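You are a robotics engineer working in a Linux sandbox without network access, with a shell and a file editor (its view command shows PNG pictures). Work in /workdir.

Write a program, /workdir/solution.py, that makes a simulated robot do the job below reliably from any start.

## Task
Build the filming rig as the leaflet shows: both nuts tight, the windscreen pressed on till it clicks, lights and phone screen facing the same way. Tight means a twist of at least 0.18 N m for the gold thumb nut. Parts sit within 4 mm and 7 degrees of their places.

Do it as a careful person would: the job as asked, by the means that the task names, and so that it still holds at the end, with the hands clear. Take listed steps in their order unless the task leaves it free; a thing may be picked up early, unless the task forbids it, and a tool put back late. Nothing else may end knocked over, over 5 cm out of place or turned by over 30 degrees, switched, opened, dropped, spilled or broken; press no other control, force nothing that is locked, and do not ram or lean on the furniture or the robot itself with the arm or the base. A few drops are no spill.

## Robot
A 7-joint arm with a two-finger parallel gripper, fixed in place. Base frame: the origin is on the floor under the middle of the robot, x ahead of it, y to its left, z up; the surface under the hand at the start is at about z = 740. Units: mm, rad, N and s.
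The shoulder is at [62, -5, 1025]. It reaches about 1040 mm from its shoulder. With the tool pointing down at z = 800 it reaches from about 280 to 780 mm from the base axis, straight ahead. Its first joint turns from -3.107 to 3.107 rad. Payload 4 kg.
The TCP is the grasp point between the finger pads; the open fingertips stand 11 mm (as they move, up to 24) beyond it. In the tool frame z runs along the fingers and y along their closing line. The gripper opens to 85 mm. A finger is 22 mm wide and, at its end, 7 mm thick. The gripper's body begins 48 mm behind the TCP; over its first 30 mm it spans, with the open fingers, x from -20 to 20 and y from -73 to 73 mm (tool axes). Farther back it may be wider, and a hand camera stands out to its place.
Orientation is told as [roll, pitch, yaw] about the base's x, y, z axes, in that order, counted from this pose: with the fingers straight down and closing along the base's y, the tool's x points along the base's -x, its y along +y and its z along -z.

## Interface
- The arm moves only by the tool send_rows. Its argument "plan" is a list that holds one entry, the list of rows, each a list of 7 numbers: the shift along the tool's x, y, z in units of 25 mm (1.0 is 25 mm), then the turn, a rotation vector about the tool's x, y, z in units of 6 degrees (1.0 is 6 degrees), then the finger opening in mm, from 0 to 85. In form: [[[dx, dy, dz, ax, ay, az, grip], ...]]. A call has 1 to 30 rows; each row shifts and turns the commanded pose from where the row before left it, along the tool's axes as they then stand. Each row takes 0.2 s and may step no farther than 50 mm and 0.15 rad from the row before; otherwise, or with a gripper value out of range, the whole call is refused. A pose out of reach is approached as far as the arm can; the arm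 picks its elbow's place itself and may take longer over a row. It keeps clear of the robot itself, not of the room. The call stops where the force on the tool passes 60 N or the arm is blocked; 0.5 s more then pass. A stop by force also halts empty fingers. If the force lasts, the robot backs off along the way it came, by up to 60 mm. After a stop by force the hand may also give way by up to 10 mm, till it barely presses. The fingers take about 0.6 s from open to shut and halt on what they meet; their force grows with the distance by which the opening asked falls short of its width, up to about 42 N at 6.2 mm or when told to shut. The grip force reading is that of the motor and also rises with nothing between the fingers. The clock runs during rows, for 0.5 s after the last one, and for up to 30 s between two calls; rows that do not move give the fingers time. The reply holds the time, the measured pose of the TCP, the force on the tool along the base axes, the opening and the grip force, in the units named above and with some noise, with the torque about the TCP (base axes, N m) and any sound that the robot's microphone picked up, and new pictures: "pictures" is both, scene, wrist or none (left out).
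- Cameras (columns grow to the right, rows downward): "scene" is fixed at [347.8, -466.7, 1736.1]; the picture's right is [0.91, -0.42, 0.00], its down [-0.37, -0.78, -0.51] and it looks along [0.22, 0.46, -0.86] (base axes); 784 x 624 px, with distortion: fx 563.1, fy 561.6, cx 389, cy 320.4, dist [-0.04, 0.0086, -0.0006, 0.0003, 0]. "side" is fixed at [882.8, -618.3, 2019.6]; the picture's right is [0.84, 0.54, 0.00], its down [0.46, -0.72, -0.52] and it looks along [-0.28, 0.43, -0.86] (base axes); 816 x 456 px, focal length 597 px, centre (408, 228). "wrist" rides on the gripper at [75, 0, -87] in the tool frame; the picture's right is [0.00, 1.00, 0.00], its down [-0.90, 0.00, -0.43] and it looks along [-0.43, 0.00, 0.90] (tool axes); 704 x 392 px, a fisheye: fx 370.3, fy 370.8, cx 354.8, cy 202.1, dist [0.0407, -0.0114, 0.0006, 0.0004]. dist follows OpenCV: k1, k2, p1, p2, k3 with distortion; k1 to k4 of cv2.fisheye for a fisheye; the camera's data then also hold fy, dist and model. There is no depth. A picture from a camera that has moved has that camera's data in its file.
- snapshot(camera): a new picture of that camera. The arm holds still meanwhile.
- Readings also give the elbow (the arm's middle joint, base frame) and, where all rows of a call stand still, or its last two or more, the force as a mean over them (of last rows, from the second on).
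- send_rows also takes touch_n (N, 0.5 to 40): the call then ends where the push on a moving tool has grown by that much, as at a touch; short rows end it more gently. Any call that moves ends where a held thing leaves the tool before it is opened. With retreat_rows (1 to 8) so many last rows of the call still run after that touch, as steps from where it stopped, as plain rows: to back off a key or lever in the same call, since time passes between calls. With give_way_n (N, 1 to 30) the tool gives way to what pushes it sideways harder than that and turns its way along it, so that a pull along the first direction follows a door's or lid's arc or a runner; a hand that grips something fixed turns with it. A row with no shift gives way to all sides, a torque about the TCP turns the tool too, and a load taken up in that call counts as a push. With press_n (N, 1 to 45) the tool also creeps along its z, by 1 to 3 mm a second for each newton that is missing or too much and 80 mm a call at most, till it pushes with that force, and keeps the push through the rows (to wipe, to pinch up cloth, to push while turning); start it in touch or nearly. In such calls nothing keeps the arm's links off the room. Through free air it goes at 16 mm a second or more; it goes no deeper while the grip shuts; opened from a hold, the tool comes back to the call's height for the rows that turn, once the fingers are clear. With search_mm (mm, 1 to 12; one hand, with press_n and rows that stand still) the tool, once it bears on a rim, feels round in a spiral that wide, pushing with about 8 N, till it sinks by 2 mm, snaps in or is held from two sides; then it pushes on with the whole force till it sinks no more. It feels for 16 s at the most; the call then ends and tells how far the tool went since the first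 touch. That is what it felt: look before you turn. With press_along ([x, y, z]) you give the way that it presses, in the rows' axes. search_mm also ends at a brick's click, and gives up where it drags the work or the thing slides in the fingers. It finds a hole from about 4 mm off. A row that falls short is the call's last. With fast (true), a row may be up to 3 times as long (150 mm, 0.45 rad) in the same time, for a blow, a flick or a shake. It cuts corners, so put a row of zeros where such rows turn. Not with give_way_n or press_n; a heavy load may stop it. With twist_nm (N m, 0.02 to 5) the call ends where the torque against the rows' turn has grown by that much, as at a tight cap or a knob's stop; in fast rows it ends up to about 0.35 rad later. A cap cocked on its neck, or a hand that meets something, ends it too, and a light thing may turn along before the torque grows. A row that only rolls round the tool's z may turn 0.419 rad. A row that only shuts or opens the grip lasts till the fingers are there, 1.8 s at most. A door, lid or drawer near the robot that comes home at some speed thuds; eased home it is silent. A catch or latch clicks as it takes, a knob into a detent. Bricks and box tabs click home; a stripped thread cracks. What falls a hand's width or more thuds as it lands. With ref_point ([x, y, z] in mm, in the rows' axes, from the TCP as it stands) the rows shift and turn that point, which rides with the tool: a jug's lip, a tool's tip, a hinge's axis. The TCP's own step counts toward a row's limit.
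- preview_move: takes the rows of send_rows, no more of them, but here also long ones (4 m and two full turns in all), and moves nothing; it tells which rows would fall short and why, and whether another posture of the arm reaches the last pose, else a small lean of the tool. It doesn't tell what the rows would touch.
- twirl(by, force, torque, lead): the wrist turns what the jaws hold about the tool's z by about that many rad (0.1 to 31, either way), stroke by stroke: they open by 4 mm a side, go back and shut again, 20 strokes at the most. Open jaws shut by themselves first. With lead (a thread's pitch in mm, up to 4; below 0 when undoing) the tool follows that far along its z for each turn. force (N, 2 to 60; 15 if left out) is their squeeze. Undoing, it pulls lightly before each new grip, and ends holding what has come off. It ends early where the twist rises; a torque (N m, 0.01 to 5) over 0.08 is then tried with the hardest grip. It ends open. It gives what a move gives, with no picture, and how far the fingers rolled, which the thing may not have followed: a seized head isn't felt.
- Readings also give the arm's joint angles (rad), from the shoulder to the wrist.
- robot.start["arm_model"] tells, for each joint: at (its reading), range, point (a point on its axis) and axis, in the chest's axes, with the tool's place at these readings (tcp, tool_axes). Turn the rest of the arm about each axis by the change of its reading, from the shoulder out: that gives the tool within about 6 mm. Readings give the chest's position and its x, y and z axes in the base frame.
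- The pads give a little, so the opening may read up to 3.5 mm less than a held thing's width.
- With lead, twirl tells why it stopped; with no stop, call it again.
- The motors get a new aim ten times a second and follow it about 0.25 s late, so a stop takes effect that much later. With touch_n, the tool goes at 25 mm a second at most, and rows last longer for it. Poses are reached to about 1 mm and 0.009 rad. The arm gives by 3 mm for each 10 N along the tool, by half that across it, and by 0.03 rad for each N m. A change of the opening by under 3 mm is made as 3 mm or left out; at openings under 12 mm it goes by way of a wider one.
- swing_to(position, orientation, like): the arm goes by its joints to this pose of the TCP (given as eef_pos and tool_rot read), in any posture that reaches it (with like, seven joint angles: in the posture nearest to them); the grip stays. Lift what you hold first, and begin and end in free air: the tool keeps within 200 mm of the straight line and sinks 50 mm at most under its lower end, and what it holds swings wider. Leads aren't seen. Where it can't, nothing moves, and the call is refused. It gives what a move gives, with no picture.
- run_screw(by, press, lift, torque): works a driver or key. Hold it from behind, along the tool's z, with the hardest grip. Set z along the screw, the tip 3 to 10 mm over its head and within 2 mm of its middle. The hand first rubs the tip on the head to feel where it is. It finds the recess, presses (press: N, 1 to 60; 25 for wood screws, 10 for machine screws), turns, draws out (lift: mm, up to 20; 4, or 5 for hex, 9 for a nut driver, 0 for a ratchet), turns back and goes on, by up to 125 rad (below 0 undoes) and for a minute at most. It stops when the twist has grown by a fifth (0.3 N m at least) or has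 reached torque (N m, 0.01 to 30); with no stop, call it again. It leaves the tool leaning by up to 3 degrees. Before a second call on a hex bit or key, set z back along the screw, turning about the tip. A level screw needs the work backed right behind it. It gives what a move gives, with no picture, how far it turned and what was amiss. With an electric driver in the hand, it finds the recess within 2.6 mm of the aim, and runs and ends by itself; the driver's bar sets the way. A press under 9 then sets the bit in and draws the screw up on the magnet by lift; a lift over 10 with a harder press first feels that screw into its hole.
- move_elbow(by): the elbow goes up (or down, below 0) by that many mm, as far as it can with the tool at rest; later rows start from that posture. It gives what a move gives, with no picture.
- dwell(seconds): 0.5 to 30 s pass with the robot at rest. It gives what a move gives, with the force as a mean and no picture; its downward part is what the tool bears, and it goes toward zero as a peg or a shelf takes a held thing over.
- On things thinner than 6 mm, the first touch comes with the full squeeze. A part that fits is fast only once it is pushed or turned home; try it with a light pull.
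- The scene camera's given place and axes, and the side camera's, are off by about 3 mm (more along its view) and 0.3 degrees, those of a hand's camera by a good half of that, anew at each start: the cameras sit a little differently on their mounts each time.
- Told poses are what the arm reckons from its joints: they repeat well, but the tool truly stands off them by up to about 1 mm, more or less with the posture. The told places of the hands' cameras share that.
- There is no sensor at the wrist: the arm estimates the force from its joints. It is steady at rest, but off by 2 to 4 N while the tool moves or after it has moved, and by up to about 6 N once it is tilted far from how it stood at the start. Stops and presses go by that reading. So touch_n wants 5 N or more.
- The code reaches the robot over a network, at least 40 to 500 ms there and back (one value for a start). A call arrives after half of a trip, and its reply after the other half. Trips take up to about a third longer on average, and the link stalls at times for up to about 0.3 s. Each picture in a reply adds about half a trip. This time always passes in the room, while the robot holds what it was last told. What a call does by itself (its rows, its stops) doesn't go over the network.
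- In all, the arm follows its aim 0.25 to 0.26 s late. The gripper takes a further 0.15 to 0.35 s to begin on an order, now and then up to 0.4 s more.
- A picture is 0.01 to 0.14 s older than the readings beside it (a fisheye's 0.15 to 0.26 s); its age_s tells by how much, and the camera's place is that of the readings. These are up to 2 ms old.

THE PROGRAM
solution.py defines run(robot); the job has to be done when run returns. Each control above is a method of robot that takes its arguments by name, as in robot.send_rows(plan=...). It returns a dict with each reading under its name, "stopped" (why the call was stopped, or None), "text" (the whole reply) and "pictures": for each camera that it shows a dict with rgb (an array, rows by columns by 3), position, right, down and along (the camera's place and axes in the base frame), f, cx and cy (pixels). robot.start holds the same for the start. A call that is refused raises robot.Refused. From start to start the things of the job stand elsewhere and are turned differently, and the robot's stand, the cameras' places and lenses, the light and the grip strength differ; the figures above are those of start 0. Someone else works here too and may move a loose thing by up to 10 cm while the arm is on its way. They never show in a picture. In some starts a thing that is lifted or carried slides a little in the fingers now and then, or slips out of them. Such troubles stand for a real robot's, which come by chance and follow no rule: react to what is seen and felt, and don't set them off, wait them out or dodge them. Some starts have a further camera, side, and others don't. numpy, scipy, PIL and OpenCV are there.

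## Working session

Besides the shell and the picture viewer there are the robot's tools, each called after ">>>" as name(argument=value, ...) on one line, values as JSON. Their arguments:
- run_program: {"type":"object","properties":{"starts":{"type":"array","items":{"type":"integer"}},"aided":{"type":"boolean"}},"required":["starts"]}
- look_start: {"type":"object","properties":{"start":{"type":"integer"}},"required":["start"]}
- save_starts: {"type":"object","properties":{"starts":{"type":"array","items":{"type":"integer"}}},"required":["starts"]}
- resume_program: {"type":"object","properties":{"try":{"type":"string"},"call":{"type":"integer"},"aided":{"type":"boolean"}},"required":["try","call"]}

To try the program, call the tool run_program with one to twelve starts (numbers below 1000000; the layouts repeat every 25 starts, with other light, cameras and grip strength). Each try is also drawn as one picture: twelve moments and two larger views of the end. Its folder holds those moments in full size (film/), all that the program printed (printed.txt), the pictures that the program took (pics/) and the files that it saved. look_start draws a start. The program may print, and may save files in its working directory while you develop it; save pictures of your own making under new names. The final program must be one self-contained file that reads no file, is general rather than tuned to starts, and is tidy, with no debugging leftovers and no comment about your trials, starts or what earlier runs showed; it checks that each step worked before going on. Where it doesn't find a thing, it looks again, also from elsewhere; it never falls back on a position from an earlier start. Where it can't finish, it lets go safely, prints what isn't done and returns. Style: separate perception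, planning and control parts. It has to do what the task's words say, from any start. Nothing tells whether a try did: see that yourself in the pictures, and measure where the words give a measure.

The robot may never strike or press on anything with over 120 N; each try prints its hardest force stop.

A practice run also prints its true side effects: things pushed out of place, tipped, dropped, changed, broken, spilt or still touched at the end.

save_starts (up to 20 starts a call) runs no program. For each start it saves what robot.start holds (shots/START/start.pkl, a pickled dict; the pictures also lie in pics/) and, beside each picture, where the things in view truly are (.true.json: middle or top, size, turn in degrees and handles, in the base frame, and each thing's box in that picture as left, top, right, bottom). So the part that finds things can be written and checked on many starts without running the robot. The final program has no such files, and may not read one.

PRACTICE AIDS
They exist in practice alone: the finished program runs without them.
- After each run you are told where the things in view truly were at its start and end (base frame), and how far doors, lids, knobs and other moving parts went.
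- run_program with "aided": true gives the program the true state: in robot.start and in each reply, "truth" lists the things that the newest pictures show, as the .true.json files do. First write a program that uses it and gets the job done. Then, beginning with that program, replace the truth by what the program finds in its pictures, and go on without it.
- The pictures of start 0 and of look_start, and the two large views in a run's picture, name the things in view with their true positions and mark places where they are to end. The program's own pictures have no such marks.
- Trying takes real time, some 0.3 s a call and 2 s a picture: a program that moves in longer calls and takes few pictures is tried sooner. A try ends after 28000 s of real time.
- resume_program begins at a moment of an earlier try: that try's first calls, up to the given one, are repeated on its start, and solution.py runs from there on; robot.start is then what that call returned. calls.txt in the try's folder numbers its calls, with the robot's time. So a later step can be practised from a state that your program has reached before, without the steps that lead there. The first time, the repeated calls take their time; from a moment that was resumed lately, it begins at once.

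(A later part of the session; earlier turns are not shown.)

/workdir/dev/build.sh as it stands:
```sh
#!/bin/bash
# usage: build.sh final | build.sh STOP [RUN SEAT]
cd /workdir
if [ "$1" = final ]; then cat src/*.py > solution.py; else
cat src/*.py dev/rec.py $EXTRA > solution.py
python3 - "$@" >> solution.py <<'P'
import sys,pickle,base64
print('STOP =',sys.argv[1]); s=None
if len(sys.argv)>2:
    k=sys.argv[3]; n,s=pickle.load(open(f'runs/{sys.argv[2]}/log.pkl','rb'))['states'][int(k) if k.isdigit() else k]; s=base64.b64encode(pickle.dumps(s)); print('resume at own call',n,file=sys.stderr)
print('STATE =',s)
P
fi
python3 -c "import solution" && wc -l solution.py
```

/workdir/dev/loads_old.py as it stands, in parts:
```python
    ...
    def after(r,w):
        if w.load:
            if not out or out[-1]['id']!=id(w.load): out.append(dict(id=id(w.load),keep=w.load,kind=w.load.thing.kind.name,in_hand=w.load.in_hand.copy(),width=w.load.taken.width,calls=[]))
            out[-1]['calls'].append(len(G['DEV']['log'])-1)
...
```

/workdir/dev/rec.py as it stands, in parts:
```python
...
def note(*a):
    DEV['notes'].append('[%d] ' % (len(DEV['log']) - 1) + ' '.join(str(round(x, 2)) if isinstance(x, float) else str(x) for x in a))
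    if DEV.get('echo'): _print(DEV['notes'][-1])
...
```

```bash
cd /workdir && cat src/65_steps.py dev/rec.py
```

```text
# =====================================================================================
# Planning: the steps of the build
# =====================================================================================

REGRASP, FAILED = 3.5, 100.0
DRAG_LEVER, DRAG_GRIP = 100.0, 72.0


def seat_targets(world, seat):
    """The poses, all equally right, that the part may have in its seat."""
    return [Target(frame, seat) for frame in seat.kind.alike(world.the(seat.host).frame @ pose(seat.place))]


def seat_room(world, seat):
    """How far a part, in its seat and on the way down to it, stays from all that is not part of the rig.
    For a nut, the hand that turns it counts too."""
    space = Space(world, *(t for t in world.things if t.seat or t.kind in (BASE, seat.kind)))
    frames = [target.frame for target in seat_targets(world, seat)]
    if seat.kind is NUT:
        return space.clearance(hand_body(42), *(frame @ pose(26 * Z, FINGERS_DOWN) for frame in frames))
    return space.clearance(part_body(seat.kind), *(shifted(frames[0], up * Z) for up in range(0, 70, 14)))


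def free_places(world, thing, count=3):
    """Roomy places on the table, within easy reach and away from where the bar will be."""
    places = np.array([SHOULDER * (1, 1, 0) + far * heading(a) + TABLE_Z * Z
                       for far in range(320, 650, 25) for a in spread(-2, 2, 0.06)])
    places = places[world.inset(places) > 45 + thing.kind.radius]
    solids = Solids.union([world.solids(thing), BAR.shape.solids.moved(world.the(BASE).frame)])
    room = np.min([solids.distances(places + z * Z).min(1) for z in (10, 70, 130)], axis=0) - thing.kind.radius
    worth = np.where(room > 8, np.minimum(room, 90) - 0.15 * np.abs(norm(places[:, :2] - SHOULDER[:2]) - 470), -np.inf)
    found = []
    while len(found) < count and np.isfinite(worth.max(initial=-np.inf)):
        found.append(places[worth.argmax()])
        worth[norm(places - found[-1]) < 110] = -np.inf
    return found


def resting_poses(kind, down, place):
    return [kind.resting(down, place, yaw) for yaw in spread(0, 2 * math.pi, math.pi / 4)]


def relays(world, thing, frames, onward, bound):
    """Those of the poses on the table from which the thing can go on to one of the onward targets."""
    found = []
    for frame in frames:
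        second = TransferPlanner(*world.with_moved(thing, frame)).best(onward, bound - REGRASP)
        if second:
            rolls = [0] if thing.kind.turns or tilt_of(frame) < 0.1 else spread(0, 2 * math.pi, math.pi / 6)
            found += [Target(frame @ pose(rot=turn(a * Z)), cost=second.cost + REGRASP) for a in rolls]
            bound = min(bound, second.cost + REGRASP + 2)
    return found


def plan_transfer(world, thing, seat=None):
    """The next transfer that brings a thing toward its seat, or (without one) toward standing at a free place.
    Where that takes more than one grasp, the thing is first stood up or laid down handier."""
    kind, planner = thing.kind, TransferPlanner(world, thing)
    onward = seat_targets(world, seat) if seat else []
    best = planner.best(onward)
    if is_stored(thing) or (best and best.cost < REGRASP + 1.5) or not planner.can_take():
        return best
    places = free_places(world, thing)
    for rank, place in enumerate(places if kind.stands else []):
        frames = resting_poses(kind, kind.downs[0], place)
        standing = (relays(world, thing, frames, onward[:kind.turns or 12], FAILED) if seat
                    else [Target(frame, cost=REGRASP) for frame in frames])
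        onward += [replace(target, cost=target.cost + 0.2 * rank) for target in standing]
    best = planner.best(onward)
    lying = sorted(kind.downs[kind.stands:], key=lambda down: thing.frame[2, :3] @ unit(down))
    for down, place in itertools.product(lying, places):
        bound = best.cost if best else FAILED
        if bound < 2 * REGRASP + 3:
            break
        better = planner.best(relays(world, thing, resting_poses(kind, down, place), onward, bound), bound)
        if better or best:
            return better or best
    return best


def plan_parking(world, thing, grasp):
    """Where a held part can be set down: best standing at a free place, else lying, else where it lay.
    What cannot stand may be left at a slant, from which it sinks onto its face."""
    kind = thing.kind
    targets = [] if is_stored(thing) else [Target(thing.frame, cost=5)]
    slants = (0,) if kind.stands else (0, 0.3, 0.6, 1.0, 1.6)
    for place, down, slant in itertools.product(free_places(world, thing), kind.downs, slants):
        cost = 0 if kind.stands and down is kind.downs[0] else 3 + 3 * slant
        targets += [Target(frame, cost=cost) for some in resting_poses(kind, unit(down) - slant * Z, place)
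                    for frame in (kind.alike(some) if not kind.turns else [some])]
    return best_target(Space(world, thing), kind, grasp, targets)


def shoving_paths(world, thing, way, far):
    """Yields the tool poses with which the shut fingertips come down behind a thing and push it this way."""
    body, space, own = hand_body(0), Space(world, thing), Space(World(world.table, [thing]))
    outward = bearing_of(thing.middle - SHOULDER)
    leans = [np.zeros(3)] + [tilt * DEG * heading(outward + a * DEG - math.pi / 2)
                             for tilt in (25, 45, 57) for a in (0, 40, -40, 90, -90, 180)]
    for lean, quarters in itertools.product(leans, range(4)):
        rot = turn(lean) @ turn((bearing_of(way) + quarters * math.pi / 2) * Z) @ FINGERS_DOWN
        at_middle = pose(thing.middle - tip_reach(0) * rot[:, 2], rot)
        at_middle[2, 3] = TABLE_Z + 1.8 - (body.points @ rot[2]).min()
        starts = (shifted(at_middle, -back * way) for back in range(10, round(thing.kind.radius) + 60, 5))
        start = next((tool for tool in starts if posture(tool) is not None and
                      own.clearance(body, *(shifted(tool, up * Z) for up in range(0, 61, 15)), enough=3) > 3), None)
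        if start is not None:
            end = shifted(start, (far + 6) * way)
            path = [shifted(start, 60 * Z), start, end, shifted(end, 60 * Z - 10 * way)]
            tools = [blend(a, b, share) for a, b in zip(path, path[1:]) for share in np.linspace(0, 1, 7)]
            if strain_along(*path) < math.inf and space.clearance(body, *tools, enough=1) > 1:
                yield path


def plan_shove(world, thing):
    """How to push a thing that cannot be taken where it lies to a place where it can: the tool's poses, or None."""
    space, body = Space(world, thing), part_body(thing.kind).moved(shifted(thing.frame, 2 * Z))
    need = min(space.clearance(body, np.eye(4), enough=-np.inf), 1) - 1.5
    inward = bearing_of(SHOULDER - thing.middle)
    bearings = sorted(np.arange(-180, 180, 15) * DEG, key=abs)
    for bound, far, bearing in itertools.product((3, 8), (50, 85, 120), bearings):
        way = heading(inward + bearing)
        end = shifted(thing.frame, far * way)
        if (world.inset(apply(end, thing.kind.skin)).min() > 30
                and space.clearance(body, *(pose(d * way) for d in range(10, far + 11, 10)), enough=need) >= need
                and TransferPlanner(*world.with_moved(thing, end)).can_take(bound)):
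            path = next(shoving_paths(world, thing, way, far), None)
            if path:
                return path
    return None


def plan_step(world, seat):
    """The loose thing that gets into the seat most easily, and its next transfer; (None, None) if none does."""
    plans = [(thing, plan_transfer(world, thing, seat)) for thing in world.loose(seat.kind)]
    return min((p for p in plans if p[1]), key=lambda p: p[1].cost, default=(None, None))


def rehearse(world, base_frame, bound=math.inf):
    """What each step of the build would cost with the base at this pose, and which things lie awkwardly for it.
    Ends early once the sum passes the bound."""
    trial, costs, awkward = world.with_moved(world.the(BASE), base_frame)[0], [], []
    for seat in trial.open_seats():
        targets, spare = seat_targets(trial, seat), trial.loose(seat.kind)
        cost, thing = 2 * crowding(seat_room(trial, seat) / 1.5 - 2), spare[0]
        if cost < FAILED:
            limit = FAILED if is_stored(thing) or seat.kind is BAR else REGRASP + 2
            plans = [(TransferPlanner(trial, thing).best(targets, limit), thing) for thing in spare]
            plan, thing = min(plans, key=lambda pair: pair[0].cost if pair[0] else FAILED)
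            if not plan and limit < FAILED:
                awkward.append(world.things[trial.things.index(thing)])
                frames = (frame for place in free_places(trial, thing, 2)
                          for frame in resting_poses(thing.kind, thing.kind.downs[0], place)[::3])
                plan = next((relay for frame in frames for relay in relays(trial, thing, [frame], targets, 10)), None)
                cost += 2
            cost += plan.cost if plan else FAILED
        costs.append(min(cost, FAILED))
        thing.frame, thing.seat = targets[0].frame, seat
        if sum(costs) > bound:
            break
    return costs, awkward


@dataclass
class Drag:
    """The base is drawn along by one post: it slides lengthwise, and turns about its other end."""
    side: int
    angle: float
    slide: float

    def base_at(self, frame, share=1.0):
        pivot = apply(frame, -self.side * DRAG_LEVER * X)
        return turned_about(frame @ pose(share * self.slide * X), share * self.angle * Z, pivot)

    def tools(self, frame, yaw):
        hand = pose((self.side * POST_X, 0, DRAG_GRIP), turn(yaw * Z) @ FINGERS_DOWN)
        return [self.base_at(frame, share) @ hand for share in np.linspace(0, 1, 7)]


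def drag_path(world, drag):
    """The tool's poses for a drag, or None if the base or the hand has no room for it."""
    base = world.the(BASE)
    space = Space(world, base)
    frames = [drag.base_at(base.frame, share) for share in (0.3, 0.6, 1, 1.1)]
    if space.clearance(part_body(BASE).moved(pose(3 * Z)), *frames) < 4:
        return None
    paths = [drag.tools(base.frame, yaw) for yaw in (0, math.pi)]
    paths = [path for path in paths if strain_along(*path) < math.inf and space.clearance(hand_body(40), *path) > 4]
    return min(paths, key=lambda path: strain_along(*path), default=None)


def rig_has_room(world, base_frame):
    trial = world.with_moved(world.the(BASE), base_frame)[0]
    for seat in trial.open_seats():
        if seat_room(trial, seat) < 4:
            return False
        thing = trial.loose(seat.kind)[0]
        thing.frame, thing.seat = seat_targets(trial, seat)[0].frame, seat
    return True


def plan_site(world, first_frame, drag_cost):
    """Chooses which way the rig faces and whether the base is first drawn a little aside, staying near its first pose.
    Gives the turn of the base's frame for that facing, the drag or None, and the things that will lie awkwardly."""
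    now = world.the(BASE).frame
    drags = [Drag(side, angle * DEG, slide) for side in (1, -1) for angle in (0, 10, -10, 17, -17, 24, -24)
             for slide in (0, 15, -15, 28, -28, 40, -40) if angle or slide]
    best, bound, workable = None, math.inf, 0
    for drag in [None] + sorted(drags, key=lambda drag: 4 * abs(drag.angle) + 0.03 * abs(drag.slide)):
        frame = drag.base_at(now) if drag else now
        if drag and (norm(frame[:3, 3] - first_frame[:3, 3]) > 44 or abs(frame[:3, 0] @ first_frame[:3, 1]) > 0.42):
            continue
        for facing in (np.eye(4), HALF_TURN):
            if not drag or (rig_has_room(world, frame @ facing) and drag_path(world, drag)):
                costs, awkward = rehearse(world, frame @ facing, bound)
                cost = sum(costs) + (drag_cost if drag else 0)
                if cost < bound:
                    best, bound = (facing, drag, awkward), cost
                workable += 1 if bound < FAILED else 0.2
        if bound < 28 or workable >= 5:
            break
    return best

# ---------------- dev: recording and resuming ----------------
import pickle, traceback, time as _time, base64
np.set_printoptions(precision=2, suppress=True, linewidth=170)
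KINDS = {k.name: k for k in list(globals().values()) if isinstance(k, Kind)}
DEV = dict(log=[], states={}, notes=['-'], worker=None)
def note(*a):
    DEV['notes'].append('[%d] ' % (len(DEV['log']) - 1) + ' '.join(str(round(x, 2)) if isinstance(x, float) else str(x) for x in a))
    if DEV.get('echo'): _print(DEV['notes'][-1])
_print = print
def print(*a): note(*a)
def state_of(w):
    return dict(table=w.world.table, mount=w.mount_error, things=[(t.kind.name, t.frame.copy(), SEATS.index(t.seat) if t.seat else None) for t in w.world.things])
def restore(w, s):
    w.world.table, w.mount_error = s['table'], s['mount']
    w.world.things = [Thing(KINDS[n], f, None if i is None else SEATS[i]) for n, f, i in s['things']]
def strip(r):
    return {**r, 'pictures': {k: {a: b for a, b in p.items() if a != 'rgb'} for k, p in (r.get('pictures') or {}).items()}}
class Recorder:
    def __init__(s, robot):
        s.robot, s.start, s.Refused = robot, robot.start, robot.Refused
        DEV['log'].append(('start', {}, strip(robot.start)))
    def __getattr__(s, name):
        def call(**k):
            t0 = _time.time()
            try: r = getattr(s.robot, name)(**k)
            except s.Refused as e:
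                DEV['log'].append((name, k, str(e))); note('REFUSED', name, e); raise
            DEV['log'].append((name, k, dict(strip(r), real=_time.time() - t0)))
            if 'heard' in r['text']: note('SOUND', r.get('heard'))
            return r
        return call
def hook(owner, name, after=None, before=None):
    d = globals(); f = d[name] if owner is None else getattr(owner, name)
    def g(*a, **k):
        if before: before(*a, **k)
        r = f(*a, **k)
        if after: after(r, *a, **k)
        return r
    if owner is None: d[name] = g
    else: setattr(owner, name, g)
def delta(a, b, p=(0, 0, 0)): return '%s %s' % (apply(b, p) - apply(a, p), rotvec_of(b[:3, :3] @ a[:3, :3].T) / DEG)
def brief(f): return '%.2f(%.2f/%.2f/%.0f)' % (rating(f), f.score, f.colour, f.amount)
TN = {'base':'rig base','bar':'rig bar','microphone':'pencil mic','phone':'purple phone','leaflet':'rig leaflet'}
def terr(kind, frame):
    r = next((r for n, k, r in [e for e in DEV['log'] if e][::-1] if not isinstance(r, str) and r.get('truth')), None)
    c = [t for t in r['truth'] if TN.get(kind.name, kind.name) in t['name']] if r else []
    if not c: return ''
    m = apply(frame, kind.middle); t = min(c, key=lambda t: norm(m - t['centre']))
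    return ' T%s t%d' % ((t['centre'] - m).round(1), t['tilt'])
hook(None, 'note_changes', lambda r, *a: (DEV.update(quiet=0), (r[0] or r[1]) and note('  CHANGES', [[t.kind.name for t in x] for x in r])), lambda *a: DEV.update(quiet=1))
hook(None, 'refit', lambda r, w, t, v: (not DEV.get('quiet') or rating(r) < 0.2) and note('  refit', t.kind.name, brief(r), delta(t.frame, r.frame, t.kind.middle), terr(t.kind, r.frame)))
hook(World, 'search_near', lambda r, w, k, p, *a, **o: note('  NEAR', k.name, brief(r), apply(r.frame, k.middle) - p, 'tilt', round(tilt_of(r.frame) / DEG), terr(k, r.frame)))
hook(Outline, 'locate', lambda r, o, h, v, *a, **k: note('  load', 'SLIP' if r[1] else '', delta(h, r[0]), terr(o.kind, v.tool @ r[0])))
hook(Outline, 'learn', lambda r, o, h, v: note('  learn', delta(h, r), terr(o.kind, v.tool @ r)))
hook(None, 'plan_site', lambda r, *a: note('site', r and (r[0][0, 0], r[1], [t.kind.name for t in r[2]]), 'cpu', _time.process_time()))
hook(Fitting, 'enter', lambda r, f, *a: note('  enter', r, a, 'short', float(f.short), f.arm.tool[:2, 3] - f.home[:2, 3]))
hook(Fitting, 'push_home', lambda r, f: note('  home', r, float(f.short)))
hook(Fitting, 'screw_down', lambda r, f: note('  screwed', r, float(f.short), f.arm.reply['stopped']))
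hook(None, 'fit_in_seat', lambda r, w, t, v: note('  seated', t.kind.name, brief(r), delta(t.frame, r.frame), terr(t.kind, t.frame)))
hook(None, 'examine', lambda r, k, fr, v, o, st, *a, **b: st is HOSTING and note('  host', k.name, brief(r), delta(fr, r.frame, k.middle), terr(k, r.frame)))
hook(Fitting, 'press_home', lambda r, f, t: note('  PRESSED', f.arm.sounds))
hook(Arm, 'push', lambda r, a, f, i, fl: note('    push %d felt %.1f over floor %.1f' % (f, r, a.tool[2, 3] - fl)))
hook(Arm, 'twirl', lambda r, a, **k: note('    twirl', float(r), a.reply['stopped']))
hook(Worker, 'first_survey', lambda r, w: note('survey', [k.name for k in w.world.missing()]))
hook(Worker, 'shove', before=lambda w, t, p: note('SHOVE', t.kind.name, p[2][:3, 3] - p[1][:3, 3], round(tilt_of(p[1], -Z) / DEG)))
hook(Worker, 'review', before=lambda w: note('REVIEW'))
hook(Worker, 'lay_down', before=lambda w, t=None: note('lay down' if t else 'PARK'))
def _save(j, seats):
    w, i = j.worker, SEATS.index(seats[0])
    DEV['states']['c%d' % (len(DEV['log']) - 1)] = (len(DEV['log']) - 1, state_of(w))
    DEV['states'].setdefault(i, (len(DEV['log']) - 1, state_of(w)))
    if i >= STOP: raise KeyboardInterrupt
    note('=== seat', i, seats[0].kind.name, 't', w.arm.reply['time'], 'cpu', _time.process_time())
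hook(Job, 'advance', before=_save)
hook(Worker, '__init__', lambda r, w, *a: DEV.update(worker=w))
hook(Worker, 'take', before=lambda w, t, g: note('take', t.kind.name, 'cost', float(g.cost), 'w', g.width, 'tilt', round(tilt_of(g.tool_at(t.kind, t.frame), -Z) / DEG), 'up-tilt', round(tilt_of(g.hand, -Z) / DEG)))
hook(Worker, 'close_on', lambda r, w, *a: note('  width', w.arm.opening))
_survey, _room = Worker.first_survey, Job.make_room
Worker.first_survey = lambda w: restore(w, pickle.loads(base64.b64decode(STATE))) if STATE else _survey(w)
Job.make_room = lambda j: STATE or _room(j)
_run = run
def run(robot):
    try: _run(Recorder(robot))
    except KeyboardInterrupt: pass
    except Exception: note(traceback.format_exc()[-900:])
    if DEV['worker']: DEV['states']['end'] = (len(DEV['log']) - 1, state_of(DEV['worker']))
    if not DEV.get('echo'):
        pickle.dump(dict(log=DEV['log'], states=DEV['states'], state0=STATE), open('log.pkl', 'wb'))
        open('notes.txt', 'w').write('\n'.join(DEV['notes']) + '\n')
        _print(DEV['notes'][-1][-200:])
```

```bash
cd /workdir && export OMP_NUM_THREADS=1 OPENBLAS_NUM_THREADS=1 && dev/build.sh 99 && cp -r src tmp/src_v21
```

```text
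2816 solution.py
```

>>> run_program(starts=[125,126,130,142], aided=true)

```text
start 125: the program ran to its end; ended at 130 s after 44 calls; force stops 0; side effects: rig pack is still touched; picture: runs/021_start125/film.png
truly, at the start (base frame, mm): filming rig base middle [517.0, 259.0, 786.0], turned -175.0 degrees; white battery pack middle [485.0, 477.0, 752.0], turned 11.0 degrees; pink rig bar middle [707.0, 115.0, 748.0], turned -87.0 degrees; stand ring light middle [597.0, -315.0, 827.0], turned 180.0 degrees; blue phone cradle middle [460.0, -249.0, 773.0], turned 67.0 degrees; grey fill light middle [493.0, -3.0, 751.0], turned -13.0 degrees; red microphone mount middle [675.0, -370.0, 760.0], turned -108.0 degrees; black pop shield middle [597.0, -45.0, 806.0], turned 180.0 degrees; purple phone middle [602.0, 494.0, 814.0], turned 17.0 degrees; yellow light filter middle [622.0, 427.0, 780.0], turned 17.0 degrees; silver pencil microphone middle [635.0, 383.0, 797.0], turned 17.0 degrees; gold thumb nut middle [660.0, -162.0, 747.0], turned 88.0 degrees; gold thumb nut middle [707.0, -177.0, 747.0], turned -169.0 degrees; orange windscreen middle [654.0, 560.0, 760.0], turned -175.0 degrees; peg block middle [597.0, -180.0, 751.0], turned -90.0 degrees
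truly, at the end (base frame, mm): filming rig base middle [517.0, 259.0, 786.0], turned -175.0 degrees; white battery pack middle [518.0, 259.0, 769.0], turned -175.0 degrees; pink rig bar middle [707.0, 115.0, 748.0], turned -87.0 degrees; stand ring light middle [597.0, -315.0, 827.0], turned 180.0 degrees; blue phone cradle middle [460.0, -249.0, 773.0], turned 67.0 degrees; grey fill light middle [493.0, -3.0, 751.0], turned -13.0 degrees; red microphone mount middle [675.0, -370.0, 760.0], turned -108.0 degrees; black pop shield middle [597.0, -45.0, 806.0], turned 180.0 degrees; purple phone middle [602.0, 494.0, 814.0], turned 17.0 degrees; yellow light filter middle [622.0, 427.0, 780.0], turned 17.0 degrees; silver pencil microphone middle [635.0, 383.0, 797.0], turned 17.0 degrees; gold thumb nut middle [660.0, -162.0, 747.0], turned 88.0 degrees; gold thumb nut middle [707.0, -177.0, 747.0], turned -169.0 degrees; orange windscreen middle [654.0, 560.0, 760.0], turned -175.0 degrees; slotted block middle [619.0, 435.0, 752.0], turned 107.0 degrees; filming rig leaflet middle [872.0, 45.0, 873.0], turned -82.0 degrees
^^^^^^^^^^^^^^^^^^^^^^^^^^^
  File "solution.py", line 2761, in g
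    if after: after(r, *a, **k)
              ~~~~~^^^^^^^^^^^^
TypeError: <lambda>() got an unexpected keyword argument 'feel_round'

start 126: the program ran to its end; ended at 225 s after 99 calls; force stops 0; side effects: rig pack is still touched; picture: runs/021_start126/film.png
truly, at the start (base frame, mm): filming rig base middle [562.0, 214.0, 786.0], turned 79.0 degrees; white battery pack middle [346.0, 356.0, 752.0], turned 6.0 degrees; pink rig bar middle [704.0, 388.0, 748.0], turned 88.0 degrees; stand ring light middle [634.0, -232.0, 827.0], turned 169.0 degrees; blue phone cradle middle [412.0, 28.0, 773.0], turned 23.0 degrees; grey fill light middle [396.0, -76.0, 751.0], turned -84.0 degrees; red microphone mount middle [570.0, -196.0, 760.0], turned 84.0 degrees; black pop shield middle [684.0, 33.0, 806.0], turned 169.0 degrees; purple phone middle [617.0, 526.0, 814.0], turned -16.0 degrees; yellow light filter middle [598.0, 458.0, 780.0], turned -16.0 degrees; silver pencil microphone middle [585.0, 414.0, 797.0], turned -16.0 degrees; gold thumb nut middle [470.0, -238.0, 747.0], turned 151.0 degrees; gold thumb nut middle [447.0, 92.0, 747.0], turned 158.0 degrees; orange windscreen middle [475.0, 367.0, 760.0], turned -14.0 degrees
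truly, at the end (base frame, mm): filming rig base middle [547.0, 217.0, 786.0], turned 88.0 degrees; white battery pack middle [547.0, 217.0, 770.0], turned 88.0 degrees; pink rig bar middle [704.0, 388.0, 748.0], turned 88.0 degrees; stand ring light middle [634.0, -232.0, 827.0], turned 169.0 degrees; blue phone cradle middle [412.0, 28.0, 773.0], turned 23.0 degrees; grey fill light middle [386.0, 527.0, 751.0], turned -112.0 degrees; red microphone mount middle [353.0, -363.0, 760.0], turned 117.0 degrees; black pop shield middle [684.0, 33.0, 806.0], turned 169.0 degrees; purple phone middle [617.0, 526.0, 814.0], turned -16.0 degrees; yellow light filter middle [598.0, 458.0, 780.0], turned -16.0 degrees; silver pencil microphone middle [585.0, 414.0, 797.0], turned -16.0 degrees; gold thumb nut middle [470.0, -238.0, 747.0], turned 151.0 degrees; gold thumb nut middle [447.0, 92.0, 747.0], turned 158.0 degrees; orange windscreen middle [475.0, 367.0, 760.0], turned -14.0 degrees; slotted block middle [600.0, 467.0, 752.0], turned 74.0 degrees; peg block middle [659.0, -99.0, 751.0], turned -101.0 degrees
^^^^^^^^^^^^^^^^^^^^^^^^^^^
  File "solution.py", line 2761, in g
    if after: after(r, *a, **k)
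              ~~~~~^^^^^^^^^^^^
TypeError: <lambda>() got an unexpected keyword argument 'feel_round'

start 130: the program ran to its end; ended at 184 s after 79 calls; force stops 0; side effects: rig pack is still touched; picture: runs/021_start130/film.png
truly, at the start (base frame, mm): filming rig base middle [391.0, 215.0, 786.0], turned -161.0 degrees; white battery pack middle [683.0, 405.0, 752.0], turned -75.0 degrees; pink rig bar middle [658.0, 102.0, 748.0], turned -94.0 degrees; stand ring light middle [597.0, -415.0, 827.0], turned 180.0 degrees; blue phone cradle middle [340.0, -39.0, 773.0], turned 70.0 degrees; grey fill light middle [442.0, -429.0, 751.0], turned 134.0 degrees; red microphone mount middle [665.0, -252.0, 760.0], turned -8.0 degrees; black pop shield middle [597.0, -145.0, 806.0], turned 180.0 degrees; purple phone middle [574.0, 393.0, 814.0], turned -8.0 degrees; yellow light filter middle [564.0, 324.0, 780.0], turned -8.0 degrees; silver pencil microphone middle [558.0, 278.0, 797.0], turned -8.0 degrees; gold thumb nut middle [458.0, 63.0, 747.0], turned 67.0 degrees; gold thumb nut middle [463.0, -20.0, 747.0], turned -6.0 degrees; orange windscreen middle [413.0, 353.0, 760.0], turned -30.0 degrees; slotted block middle [566.0, 333.0, 752.0], turned 82.0 degrees
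truly, at the end (base frame, mm): filming rig base middle [397.0, 200.0, 786.0], turned -170.0 degrees; white battery pack middle [399.0, 201.0, 770.0], turned 10.0 degrees; pink rig bar middle [658.0, 102.0, 748.0], turned -94.0 degrees; stand ring light middle [597.0, -415.0, 827.0], turned 180.0 degrees; blue phone cradle middle [340.0, -39.0, 773.0], turned 70.0 degrees; grey fill light middle [354.0, -366.0, 751.0], turned 113.0 degrees; red microphone mount middle [665.0, -252.0, 760.0], turned -8.0 degrees; black pop shield middle [597.0, -145.0, 806.0], turned 180.0 degrees; purple phone middle [574.0, 393.0, 814.0], turned -8.0 degrees; yellow light filter middle [564.0, 324.0, 780.0], turned -8.0 degrees; silver pencil microphone middle [558.0, 278.0, 797.0], turned -8.0 degrees; gold thumb nut middle [458.0, 63.0, 747.0], turned 67.0 degrees; gold thumb nut middle [463.0, -20.0, 747.0], turned -6.0 degrees; orange windscreen middle [413.0, 353.0, 760.0], turned -30.0 degrees; slotted block middle [566.0, 333.0, 752.0], turned 82.0 degrees
^^^^^^^^^^^^^^^^^^^^^^^^^^^
  File "solution.py", line 2761, in g
    if after: after(r, *a, **k)
              ~~~~~^^^^^^^^^^^^
TypeError: <lambda>() got an unexpected keyword argument 'feel_round'

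start 142: the program ran to its end; ended at 106 s after 42 calls; force stops 0; side effects: rig pack is still touched; picture: runs/021_start142/film.png
truly, at the start (base frame, mm): filming rig base middle [526.0, 89.0, 786.0], turned 63.0 degrees; white battery pack middle [684.0, 371.0, 752.0], turned -31.0 degrees; pink rig bar middle [668.0, 90.0, 748.0], turned -88.0 degrees; stand ring light middle [597.0, -365.0, 827.0], turned 180.0 degrees; blue phone cradle middle [437.0, -189.0, 773.0], turned 19.0 degrees; grey fill light middle [721.0, -381.0, 751.0], turned -96.0 degrees; red microphone mount middle [333.0, 40.0, 760.0], turned -153.0 degrees; black pop shield middle [597.0, -95.0, 806.0], turned 180.0 degrees; purple phone middle [564.0, 391.0, 814.0], turned 10.0 degrees; yellow light filter middle [576.0, 322.0, 780.0], turned 10.0 degrees; silver pencil microphone middle [584.0, 277.0, 797.0], turned 10.0 degrees; gold thumb nut middle [415.0, -265.0, 747.0], turned -172.0 degrees; gold thumb nut middle [743.0, -33.0, 747.0], turned -175.0 degrees; orange windscreen middle [464.0, 331.0, 760.0], turned 88.0 degrees; slotted block middle [575.0, 331.0, 752.0], turned 100.0 degrees
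truly, at the end (base frame, mm): filming rig base middle [526.0, 89.0, 786.0], turned 63.0 degrees; white battery pack middle [526.0, 89.0, 766.0], turned 63.0 degrees; pink rig bar middle [668.0, 90.0, 748.0], turned -88.0 degrees; stand ring light middle [597.0, -365.0, 827.0], turned 180.0 degrees; blue phone cradle middle [437.0, -189.0, 773.0], turned 19.0 degrees; grey fill light middle [721.0, -381.0, 751.0], turned -96.0 degrees; red microphone mount middle [333.0, 40.0, 760.0], turned -153.0 degrees; black pop shield middle [597.0, -95.0, 806.0], turned 180.0 degrees; purple phone middle [564.0, 391.0, 814.0], turned 10.0 degrees; yellow light filter middle [576.0, 322.0, 780.0], turned 10.0 degrees; silver pencil microphone middle [584.0, 277.0, 797.0], turned 10.0 degrees; gold thumb nut middle [415.0, -265.0, 747.0], turned -172.0 degrees; gold thumb nut middle [743.0, -33.0, 747.0], turned -175.0 degrees; orange windscreen middle [464.0, 331.0, 760.0], turned 88.0 degrees; slotted block middle [575.0, 331.0, 752.0], turned 100.0 degrees; peg block middle [597.0, -230.0, 751.0], turned -90.0 degrees
^^^^^^^^^^^^^^^^^^^^^^^^^^^
  File "solution.py", line 2761, in g
    if after: after(r, *a, **k)
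              ~~~~~^^^^^^^^^^^^
TypeError: <lambda>() got an unexpected keyword argument 'feel_round'
```

```bash
cd /workdir && python3 - <<'P'
import re
s=open('dev/rec.py').read()
s=s.replace("""        if before: before(*a, **k)
        r = f(*a, **k)
        if after: after(r, *a, **k)
        return r""","""        try: before and before(*a, **k)
        except Exception: note('HOOK', traceback.format_exc()[-200:])
        r = f(*a, **k)
        try: after and after(r, *a, **k)
        except Exception: note('HOOK', traceback.format_exc()[-200:])
        return r""")
s=s.replace("lambda r, f, *a: note('  enter', r, a,","lambda r, f, *a, **k: note('  enter', r, a, list(k.values()),")
open('dev/rec.py','w').write(s)
P
export OMP_NUM_THREADS=1 OPENBLAS_NUM_THREADS=1 && dev/build.sh 99 && cat runs/021_start126/notes.txt | cut -c1-170 | head -70
```

```text
2818 solution.py
-
[12] REFUSED swing_to it found no way there; nothing moved
[20]   NEAR leaflet 0.40(0.54/0.75/789) [ 7.33 -5.82 -1.04] tilt 0 
[20] survey []
[20] site (np.float64(1.0), Drag(side=1, angle=0.17453292519943295, slide=0), ['microphone mount', 'fill light']) cpu 46.71
[25]   refit base 0.62(0.80/0.80/276) [ 0.38 -0.34 -0.48] [ 0.03 -0.04  0.02]  T[-1.9 -0.  -1.7] t0
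[27]   refit base 0.62(0.77/0.81/613) [-0.25 -0.11 -0.45] [ 0.12 -0.06 -0.08]  T[-1.6  0.1 -1.2] t0
[29]   width 19.9
[38]   refit rig 0.53(0.66/0.81/740) [ 1.36  1.47 -0.1 ] [-0.14 -0.04 -0.4 ]  T[-0.7 -0.3 -1.1] t0
[38] site (np.float64(1.0), None, ['microphone mount', 'fill light']) cpu 52.65
[38] take microphone mount cost 3.08 w 32 tilt 24 up-tilt 52
[42]   refit microphone mount 0.77(0.80/0.99/152) [-0.53  0.5   0.12] [ 0.   -0.01 -0.07]  T[-2.  -0.9 -2.2] t32
[44]   refit microphone mount 0.77(0.79/0.99/303) [-0.25 -0.27 -0.3 ] [ 0.01 -0.   -0.1 ]  T[-1.7 -0.7 -1.9] t32
[46]   width 31.9
[47]   learn [-0.76 -0.56  0.02] [0.49 0.09 0.55]  T[-0.3  1.1 -2.3] t32
[48] lay down
[52]   load  [ 0.02 -0.03  0.08] [0.01 0.21 0.09]  T[-1.4  2.7 -1.7] t32
[57]   refit microphone mount 0.86(0.90/0.99/134) [-0.28  3.11  1.46] [ 0.09 -0.05  4.62]  T[-0.5  0.7 -2. ] t32
[57] take fill light cost 0.01 w 62 tilt 7 up-tilt 98
[61]   refit fill light 0.41(0.56/0.75/264) [ 0.12 -0.2   0.25] [ 0.02  0.03 -0.37]  T[-1.6 -0.2 -1. ] t90
[61]   NEAR fill light 0.40(0.54/0.75/264) [-0.38 -0.12 -0.43] tilt 90  T[-1.1 -0.3 -0.4] t90
[63]   refit fill light 0.43(0.58/0.75/464) [-0.02 -0.26  0.19] [0.03 0.   0.23]  T[-1.6  0.1 -1.2] t90
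[63]   NEAR fill light 0.42(0.57/0.75/464) [-0.25 -0.26 -0.2 ] tilt 90  T[-1.4  0.1 -0.8] t90
[65]   width 61.9
[66]   learn [-0.25  0.15  0.21] [-0.12 -0.29  0.39]  T[-1.5  0.5 -1.2] t90
[67] lay down
[72]   load  [-0.07 -0.02  0.03] [ 0.01 -0.03 -0.  ]  T[-1.1 -0.6 -1.5] t90
[77]   refit fill light 0.47(0.65/0.75/200) [-0.17  0.88  0.29] [0.06 0.12 0.45]  T[-1.  -0.5 -0.1] t90
[77] === seat 0 battery t 187.0 cpu 69.69
[77] take battery cost 0.0 w 46 tilt 0 up-tilt 0
[81]   refit battery 0.88(0.97/0.99/69) [ 0.32 -0.    0.34] [0.   0.01 0.1 ]  T[-2.  -0.6 -2.6] t0
[83]   refit battery 0.89(0.95/0.98/139) [ 0.01 -0.28  0.53] [ 0.02 -0.   -0.08]  T[-2.  -0.3 -3.1] t0
[85]   width 46.0
[86]   learn [-0.18  0.    0.02] [0.02 0.27 0.11]  T[-1.8  0.1 -3.1] t0
[91]   load  [-0.15  0.02 -0.  ] [-0.   -0.06 -0.06]  T[-1.6  0.3 -3.6] t0
[91]   host base 0.62(0.81/0.78/258) [ 0.07 -0.42  0.15] [-0.02 -0.08 -0.15]  T[-0.8  0.1 -1.3] t0
[93]   load  [-0.12  0.01 -0.  ] [ 0.   -0.09 -0.03]  T[-1.6  0.  -3.5] t0
[93]   host base 0.60(0.77/0.79/390) [ 0.02 -0.09 -0.14] [-0.05  0.1   0.08]  T[-0.8  0.2 -1.1] t0
[99]     push 18 felt 17.8 over floor 4.7
[99] olution.py", line 2689, in build
    self.advance(sorted(seats, key=lambda seat: self.tries[seat] // 5))
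    ~~~~~~~~~~~~^^^^^^^^^^^^^^^^^^^^^^^^^^^^^^^^^^^^^^^^^^^^^^^^^^^^^^^
  File "solution.py", line 2760, in g
    r = f(*a, **k)
  File "solution.py", line 2699, in advance
    self.carry_out(thing, transfer)
    ~~~~~~~~~~~~~~^^^^^^^^^^^^^^^^^
  File "solution.py", line 2678, in carry_out
    Fitting(self.worker, transfer.target).run()
    ~~~~~~~~~~~~~~~~~~~~~~~~~~~~~~~~~~~~~~~~~^^
  File "solution.py", line 2465, in run
    self.insert()
    ~~~~~~~~~~~^^
  File "solution.py", line 2533, in insert
    if self.enter(nudge, feel_round=attempt in (1, 4, 7)):
       ~~~~~~~~~~^^^^^^^^^^^^^^^^^^^^^^^^^^^^^^^^^^^^^^^^
  File "solution.py", line 2761, in g
    if after: after(r, *a, **k)
              ~~~~~^^^^^^^^^^^^
TypeError: <lambda>() got an unexpected keyword argument 'feel_round'
```

>>> run_program(starts=[125,142], aided=true)

```text
start 125: the program ran to its end; ended at 1942 s after 668 calls; force stops 0; side effects: none; picture: runs/022_start125/film.png
truly, at the start (base frame, mm): filming rig base middle [517.0, 259.0, 786.0], turned -175.0 degrees; white battery pack middle [485.0, 477.0, 752.0], turned 11.0 degrees; pink rig bar middle [707.0, 115.0, 748.0], turned -87.0 degrees; stand ring light middle [597.0, -315.0, 827.0], turned 180.0 degrees; blue phone cradle middle [460.0, -249.0, 773.0], turned 67.0 degrees; grey fill light middle [493.0, -3.0, 751.0], turned -13.0 degrees; red microphone mount middle [675.0, -370.0, 760.0], turned -108.0 degrees; black pop shield middle [597.0, -45.0, 806.0], turned 180.0 degrees; purple phone middle [602.0, 494.0, 814.0], turned 17.0 degrees; yellow light filter middle [622.0, 427.0, 780.0], turned 17.0 degrees; silver pencil microphone middle [635.0, 383.0, 797.0], turned 17.0 degrees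; gold thumb nut middle [660.0, -162.0, 747.0], turned 88.0 degrees; gold thumb nut middle [707.0, -177.0, 747.0], turned -169.0 degrees; orange windscreen middle [654.0, 560.0, 760.0], turned -175.0 degrees; peg block middle [597.0, -180.0, 751.0], turned -90.0 degrees
truly, at the end (base frame, mm): filming rig base middle [517.0, 259.0, 786.0], turned -175.0 degrees; white battery pack middle [517.0, 259.0, 766.0], turned -175.0 degrees; pink rig bar middle [518.0, 259.0, 814.0], turned -175.0 degrees; stand ring light middle [341.0, 243.0, 887.0], turned 6.0 degrees; blue phone cradle middle [518.0, 259.0, 840.0], turned -174.0 degrees; grey fill light middle [695.0, 275.0, 847.0], turned 5.0 degrees; red microphone mount middle [637.0, 254.0, 837.0], turned 5.0 degrees; black pop shield middle [639.0, 230.0, 894.0], turned -175.0 degrees; purple phone middle [518.0, 260.0, 912.0], turned -174.0 degrees; yellow light filter middle [696.0, 269.0, 876.0], turned 6.0 degrees; silver pencil microphone middle [635.0, 270.0, 889.0], turned 7.0 degrees; gold thumb nut middle [587.0, 265.0, 829.0], turned 78.0 degrees; gold thumb nut middle [448.0, 253.0, 829.0], turned -117.0 degrees; orange windscreen middle [306.0, -195.0, 759.0], turned -59.0 degrees
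[668] Not done: these parts are not fitted: windscreen (step 7).

start 142: the program ran to its end; ended at 1008 s after 307 calls; force stops 0; side effects: none; picture: runs/022_start142/film.png
truly, at the start (base frame, mm): filming rig base middle [526.0, 89.0, 786.0], turned 63.0 degrees; white battery pack middle [684.0, 371.0, 752.0], turned -31.0 degrees; pink rig bar middle [668.0, 90.0, 748.0], turned -88.0 degrees; stand ring light middle [597.0, -365.0, 827.0], turned 180.0 degrees; blue phone cradle middle [437.0, -189.0, 773.0], turned 19.0 degrees; grey fill light middle [721.0, -381.0, 751.0], turned -96.0 degrees; red microphone mount middle [333.0, 40.0, 760.0], turned -153.0 degrees; black pop shield middle [597.0, -95.0, 806.0], turned 180.0 degrees; purple phone middle [564.0, 391.0, 814.0], turned 10.0 degrees; yellow light filter middle [576.0, 322.0, 780.0], turned 10.0 degrees; silver pencil microphone middle [584.0, 277.0, 797.0], turned 10.0 degrees; gold thumb nut middle [415.0, -265.0, 747.0], turned -172.0 degrees; gold thumb nut middle [743.0, -33.0, 747.0], turned -175.0 degrees; orange windscreen middle [464.0, 331.0, 760.0], turned 88.0 degrees; slotted block middle [575.0, 331.0, 752.0], turned 100.0 degrees
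truly, at the end (base frame, mm): filming rig base middle [526.0, 89.0, 786.0], turned 63.0 degrees; white battery pack middle [526.0, 89.0, 766.0], turned 63.0 degrees; pink rig bar middle [526.0, 89.0, 814.0], turned -117.0 degrees; stand ring light middle [444.0, -70.0, 887.0], turned 63.0 degrees; blue phone cradle middle [526.0, 89.0, 840.0], turned 63.0 degrees; grey fill light middle [724.0, -315.0, 751.0], turned -103.0 degrees; red microphone mount middle [594.0, 186.0, 837.0], turned 62.0 degrees; black pop shield middle [597.0, -95.0, 806.0], turned -180.0 degrees; purple phone middle [564.0, 391.0, 814.0], turned 10.0 degrees; yellow light filter middle [576.0, 322.0, 780.0], turned 10.0 degrees; silver pencil microphone middle [584.0, 277.0, 797.0], turned 10.0 degrees; gold thumb nut middle [558.0, 151.0, 829.0], turned 178.0 degrees; gold thumb nut middle [494.0, 26.0, 829.0], turned 177.0 degrees; orange windscreen middle [464.0, 331.0, 760.0], turned 88.0 degrees; slotted block middle [575.0, 331.0, 752.0], turned 100.0 degrees
[307] Not done: these parts are not fitted: fill light (step 5), microphone (step 6), phone (step 6), light filter (step 6), pop shield (step 7), windscreen (step 7).
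```

```bash
cd /workdir && grep -nE "===|Setback|SLIP|CHANGES|REVIEW|SHOVE|PARK|PRESSED|enter|home|seated|screwed|HOOK|SOUND" runs/022_start125/notes.txt | cut -c1-150 | head -130
```

```text
6:[20] === seat 0 battery t 42.6 cpu 39.34
17:[43]   enter False (0,) [False] short 5.16 [ 0.36 -0.12]
21:[52]   enter True (0,) [True] short 4.28 [0.35 0.57]
23:[57]   home True 0.68
24:[60]   seated battery 0.81(0.95/0.94/66) [ 0.68 -0.01  1.27] [-0.11 -0.18  0.27]  T[0.9 0.5 1.7] t0
25:[60] === seat 1 bar t 156.1 cpu 41.68
35:[77]   enter True (0,) [False] short -0.38 [ 0.07 -0.08]
37:[80]   home True -0.48
38:[83]   seated bar 0.77(0.82/1.00/101) [ 0.89 -0.03  0.92] [0.28 0.01 0.11]  T[1.6 0.3 1.1] t0
39:[83] === seat 2 thumb nut t 209.5 cpu 44.92
49:[101]   enter True (0,) [False] short 7.62 [-0.04 -0.01]
53:[104]   screwed True 4.02 the twist at the wrist rose to the torque asked for
54:[107]   seated thumb nut 0.50(0.84/0.69/36) [-0.35  0.07 -1.24] [-0.49  0.25  0.  ]  T[0.4 0.3 0.7] t0
55:[107] === seat 3 thumb nut t 436.6 cpu 46.73
65:[124]   enter True (0,) [False] short 6.96 [-0.33 -0.19]
69:[127]   screwed True 1.56 the twist at the wrist rose to the torque asked for
70:[130]   seated thumb nut 0.48(0.86/0.64/40) [-0.37  0.26 -1.25] [-0.14  0.97  0.  ]  T[-0.2  1.1 -0.4] t0
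71:[130] === seat 4 microphone mount t 663.8 cpu 48.36
80:[151] === seat 4 microphone mount t 711.4 cpu 51.12
90:[168]   enter True (0,) [False] short 0.08 [ 0.18 -0.64]
92:[172]   home True -0.12
93:[175]   seated microphone mount 0.82(0.87/0.99/136) [ 0.29 -0.15 -0.44] [0.04 0.16 0.01]  T[1.2 0.  0.8] t0
94:[175] === seat 5 fill light t 764.1 cpu 52.83
103:[197] === seat 5 fill light t 819.2 cpu 57.53
114:[215]   enter True (0,) [False] short -1.01 [-0.27  1.14]
116:[219]   home True -1.01
117:[222]   seated fill light 0.50(0.68/0.75/274) [-0.58  1.19 -1.05] [ 0.72  0.19 -0.06]  T[0.9 0.8 0.5] t0
118:[222] === seat 6 phone cradle t 886.2 cpu 67.32
129:[244]   enter True (0,) [False] short -1.53 [-0.44 -0.62]
131:[248]   home True -1.53
132:[251]   seated phone cradle 0.51(0.62/0.84/254) [-0.35 -0.7  -1.68] [ 0.01  0.29 -0.13]  T[ 1.1 -0.6 -0.1] t0
133:[251] === seat 7 ring light t 947.3 cpu 71.45
143:[269]   enter True (0,) [False] short -0.73 [-0.75 -0.24]
145:[271]   home True -1.03
146:[274]   seated ring light 0.64(0.91/0.75/86) [ 0.16 -0.39 -2.73] [-0.26 -0.63  0.63]  T[ 0.4  1.4 -0.2] t0
148:[282]   PRESSED []
149:[282] === seat 8 microphone t 1020.5 cpu 72.99
159:[299]   enter False (0,) [False] short -0.16 [0.48 0.34]
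162:[304]   enter True (0,) [True] short -0.21 [ 0.51 -0.22]
164:[309]   home True -0.21
165:[312]   seated microphone 0.32(0.74/0.50/38) [0.12 0.67 3.19] [-0.17  0.02  0.  ]  T[-0.1  1.7  1. ] t0
167:[324]   PRESSED []
168:[324] === seat 9 phone t 1109.1 cpu 75.36
178:[343]   enter True (0,) [False] short 0.23 [-0.18  0.47]
180:[347]   home True 0.53
181:[350]   seated phone 0.62(0.80/0.80/166) [-0.1   0.95 -0.03] [ 0.3   0.14 -0.  ]  T[0.3 0.9 1. ] t0
182:[350] === seat 10 light filter t 1170.8 cpu 78.36
193:[377]   enter True (0,) [False] short 0.72 [ 0.91 -0.14]
195:[383]   home True -0.68
196:[386]   seated light filter 0.70(0.89/0.86/72) [ 0.1   0.72 -1.08] [0.54 0.33 0.93]  T[0.7 1.1 1.3] t1
197:[386] === seat 11 pop shield t 1240.4 cpu 79.88
207:[403]   enter True (0,) [False] short -0.82 [-0.   -1.27]
209:[407]   home True -0.92
210:[410]   seated pop shield 0.54(0.79/0.73/87) [ 0.23 -0.79 -1.68] [-0.15 -0.73 -0.44]  T[-0.3  0.1  1.1] t0
211:[410] === seat 12 windscreen t 1287.1 cpu 81.23
221:[428]   enter False (0,) [False] short -1.33 [0.81 0.46]
224:[433]   enter False (0,) [True] short -1.67 [0.5  0.35]
227:[438]   enter False (1.5,) [False] short -1.56 [0.9  1.45]
230:[443]   enter False (-1.5,) [False] short -1.67 [-0.4  -0.91]
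275:[520] Setback: the windscreen did not go in.
276:[520] PARK
279:[530] REVIEW
283:[550] === seat 12 windscreen t 1604.5 cpu 135.12
295:[582]   load SLIP [-1.91 -0.01 -4.23] [ 0.01 30.04  0.  ]  T[ 2.4 -5.1  7.2] t43
297:[582] Setback: the windscreen sits badly in the fingers.
298:[582] PARK
301:[591] REVIEW
305:[611] === seat 12 windscreen t 1775.9 cpu 166.56
306:[611] SHOVE windscreen [-44.35  34.19   0.  ] 0
310:[626] === seat 12 windscreen t 1828.0 cpu 174.79
311:[626] SHOVE windscreen [-43.3   35.52   0.  ] 0
315:[639] === seat 12 windscreen t 1863.6 cpu 182.65
316:[639] SHOVE windscreen [-42.61  36.34   0.  ] 0
320:[652] === seat 12 windscreen t 1899.2 cpu 190.51
321:[652] SHOVE windscreen [-18.11  52.99   0.  ] 0
```

```bash
cd /workdir && tail -50 runs/022_start142/notes.txt | cut -c1-170
```

```text
[194]   host bar 0.77(0.79/0.98/459) [ 0.01 -0.08 -0.12] [0.03 0.06 0.  ]  T[-1.  -0.2 -0.6] t0
[196]   enter True (0,) [False] short -0.61 [-0.43  0.27]
[199]     push 24 felt 22.2 over floor 2.3
[199]   home True -0.71
[202]   seated phone cradle 0.49(0.55/0.91/279) [-0.43  0.61 -0.74] [0.3  0.22 0.12]  T[-1.1 -0.2 -1.1] t0
[202] === seat 5 fill light t 736.7 cpu 58.54
[202] take ring light cost 0.0 w 18.4 tilt 0 up-tilt 0
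[206]   refit ring light 0.75(0.91/0.86/170) [-0.56 -0.44 -0.33] [ 0.05 -0.05 -0.04]  T[-0.7 -0.6 -0.1] t0
[208]   refit ring light 0.72(0.87/0.84/256) [0.07 0.07 0.13] [-0.06 -0.04  0.03]  T[-0.7 -0.6 -0.2] t0
[210]   width 18.0
[211]   learn [-0.69  0.1   0.01] [-0.07 -0.16  0.14]  T[-0.6 -0.9  1. ] t0
[216]   load  [-0.21  0.02  0.  ] [ 0.02 -0.05  0.01]  T[-1.6 -0.3  0.4] t0
[216]   host bar 0.72(0.76/1.00/107) [ 0.06 -0.66  0.04] [-0.03  0.02 -0.11]  T[-1.1  0.5 -0.6] t0
[218]   load  [-0.23 -0.    0.  ] [ 0.01 -0.05  0.  ]  T[-1.2 -0.8 -0.1] t0
[218]   host bar 0.71(0.75/1.00/115) [ 0.06 -0.1   0.05] [-0.04  0.02 -0.05]  T[-1.2  0.6 -0.6] t0
[220]   enter True (0,) [False] short -0.97 [0.07 0.25]
[223]     push 20 felt 19.1 over floor 1.9
[223]   home True -1.07
[226]   seated ring light 0.63(0.90/0.75/87) [ 0.34 -0.31 -2.35] [-0.62  0.06 -0.07]  T[-1.5 -0.5 -1.1] t0
[226] === seat 5 fill light t 783.4 cpu 60.42
[226] take fill light cost 0.49 w 62 tilt 38 up-tilt 52
[231]   refit fill light 0.46(0.63/0.75/197) [-0.23  0.28  0.29] [0.01 0.04 0.34]  T[-0.7 -1.   0.4] t90
[233]   refit fill light 0.04(0.06/0.75/130) [-4.55 -0.07 -0.01] [-0.   -0.    0.63]  T[ 6.8 65.1  0.4] t90
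[233]   NEAR fill light 0.42(0.58/0.75/203) [ 3.03 66.05 -0.6 ] tilt 90  T[-0.7 -1.   1. ] t90
[233]   CHANGES [['fill light'], []]
[233] === seat 5 fill light t 800.2 cpu 64.32
[233] take fill light cost 0.52 w 62 tilt 30 up-tilt 60
[236]   refit fill light 0.45(0.61/0.75/200) [-0.18  0.1  -0.17] [-0.   -0.01  0.17]  T[-0.5 -1.1  1.2] t90
[236]   NEAR fill light 0.54(0.76/0.75/134) [-29.05  11.69 -10.32] tilt 90  T[ 28.3 -12.7  11.3] t90
[236] === seat 5 fill light t 807.0 cpu 68.71
[236] Setback: no way was found to take the fill light.
[236] REVIEW
[246] REFUSED swing_to it found no way there; nothing moved
[255]   refit rig 0.51(0.66/0.78/2999) [-0.15  1.1  -0.15] [-0.03 -0.21  0.24]  T[ 10.   20.3 -39.6] t0
[255] === seat 5 fill light t 858.0 cpu 91.49
[255] Setback: no way was found to take the fill light.
[255] REVIEW
[263] REFUSED swing_to it found no way there; nothing moved
[272]   refit rig 0.52(0.67/0.78/2964) [ 0.11  0.01 -0.17] [-0.   -0.06  0.  ]  T[  9.8  20.3 -39.4] t0
[272] === seat 5 fill light t 905.7 cpu 113.67
[272] Setback: no way was found to take the fill light.
[272] REVIEW
[280] REFUSED swing_to it found no way there; nothing moved
[289]   refit rig 0.50(0.65/0.77/3013) [-0.1   0.12  0.72] [-0.13  0.12 -0.  ]  T[  9.9  20.2 -40.1] t0
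[289] === seat 5 fill light t 952.8 cpu 135.76
[289] Setback: no way was found to take the fill light.
[289] REVIEW
[297] REFUSED swing_to it found no way there; nothing moved
[306]   refit rig 0.50(0.66/0.76/2965) [-0.03 -0.26 -0.48] [ 0.12 -0.08 -0.01]  T[ 10.   20.4 -39.7] t0
[307] Not done: these parts are not fitted: fill light (step 5), microphone (step 6), phone (step 6), light filter (step 6), pop shield (step 7), windscreen (step 7).
```

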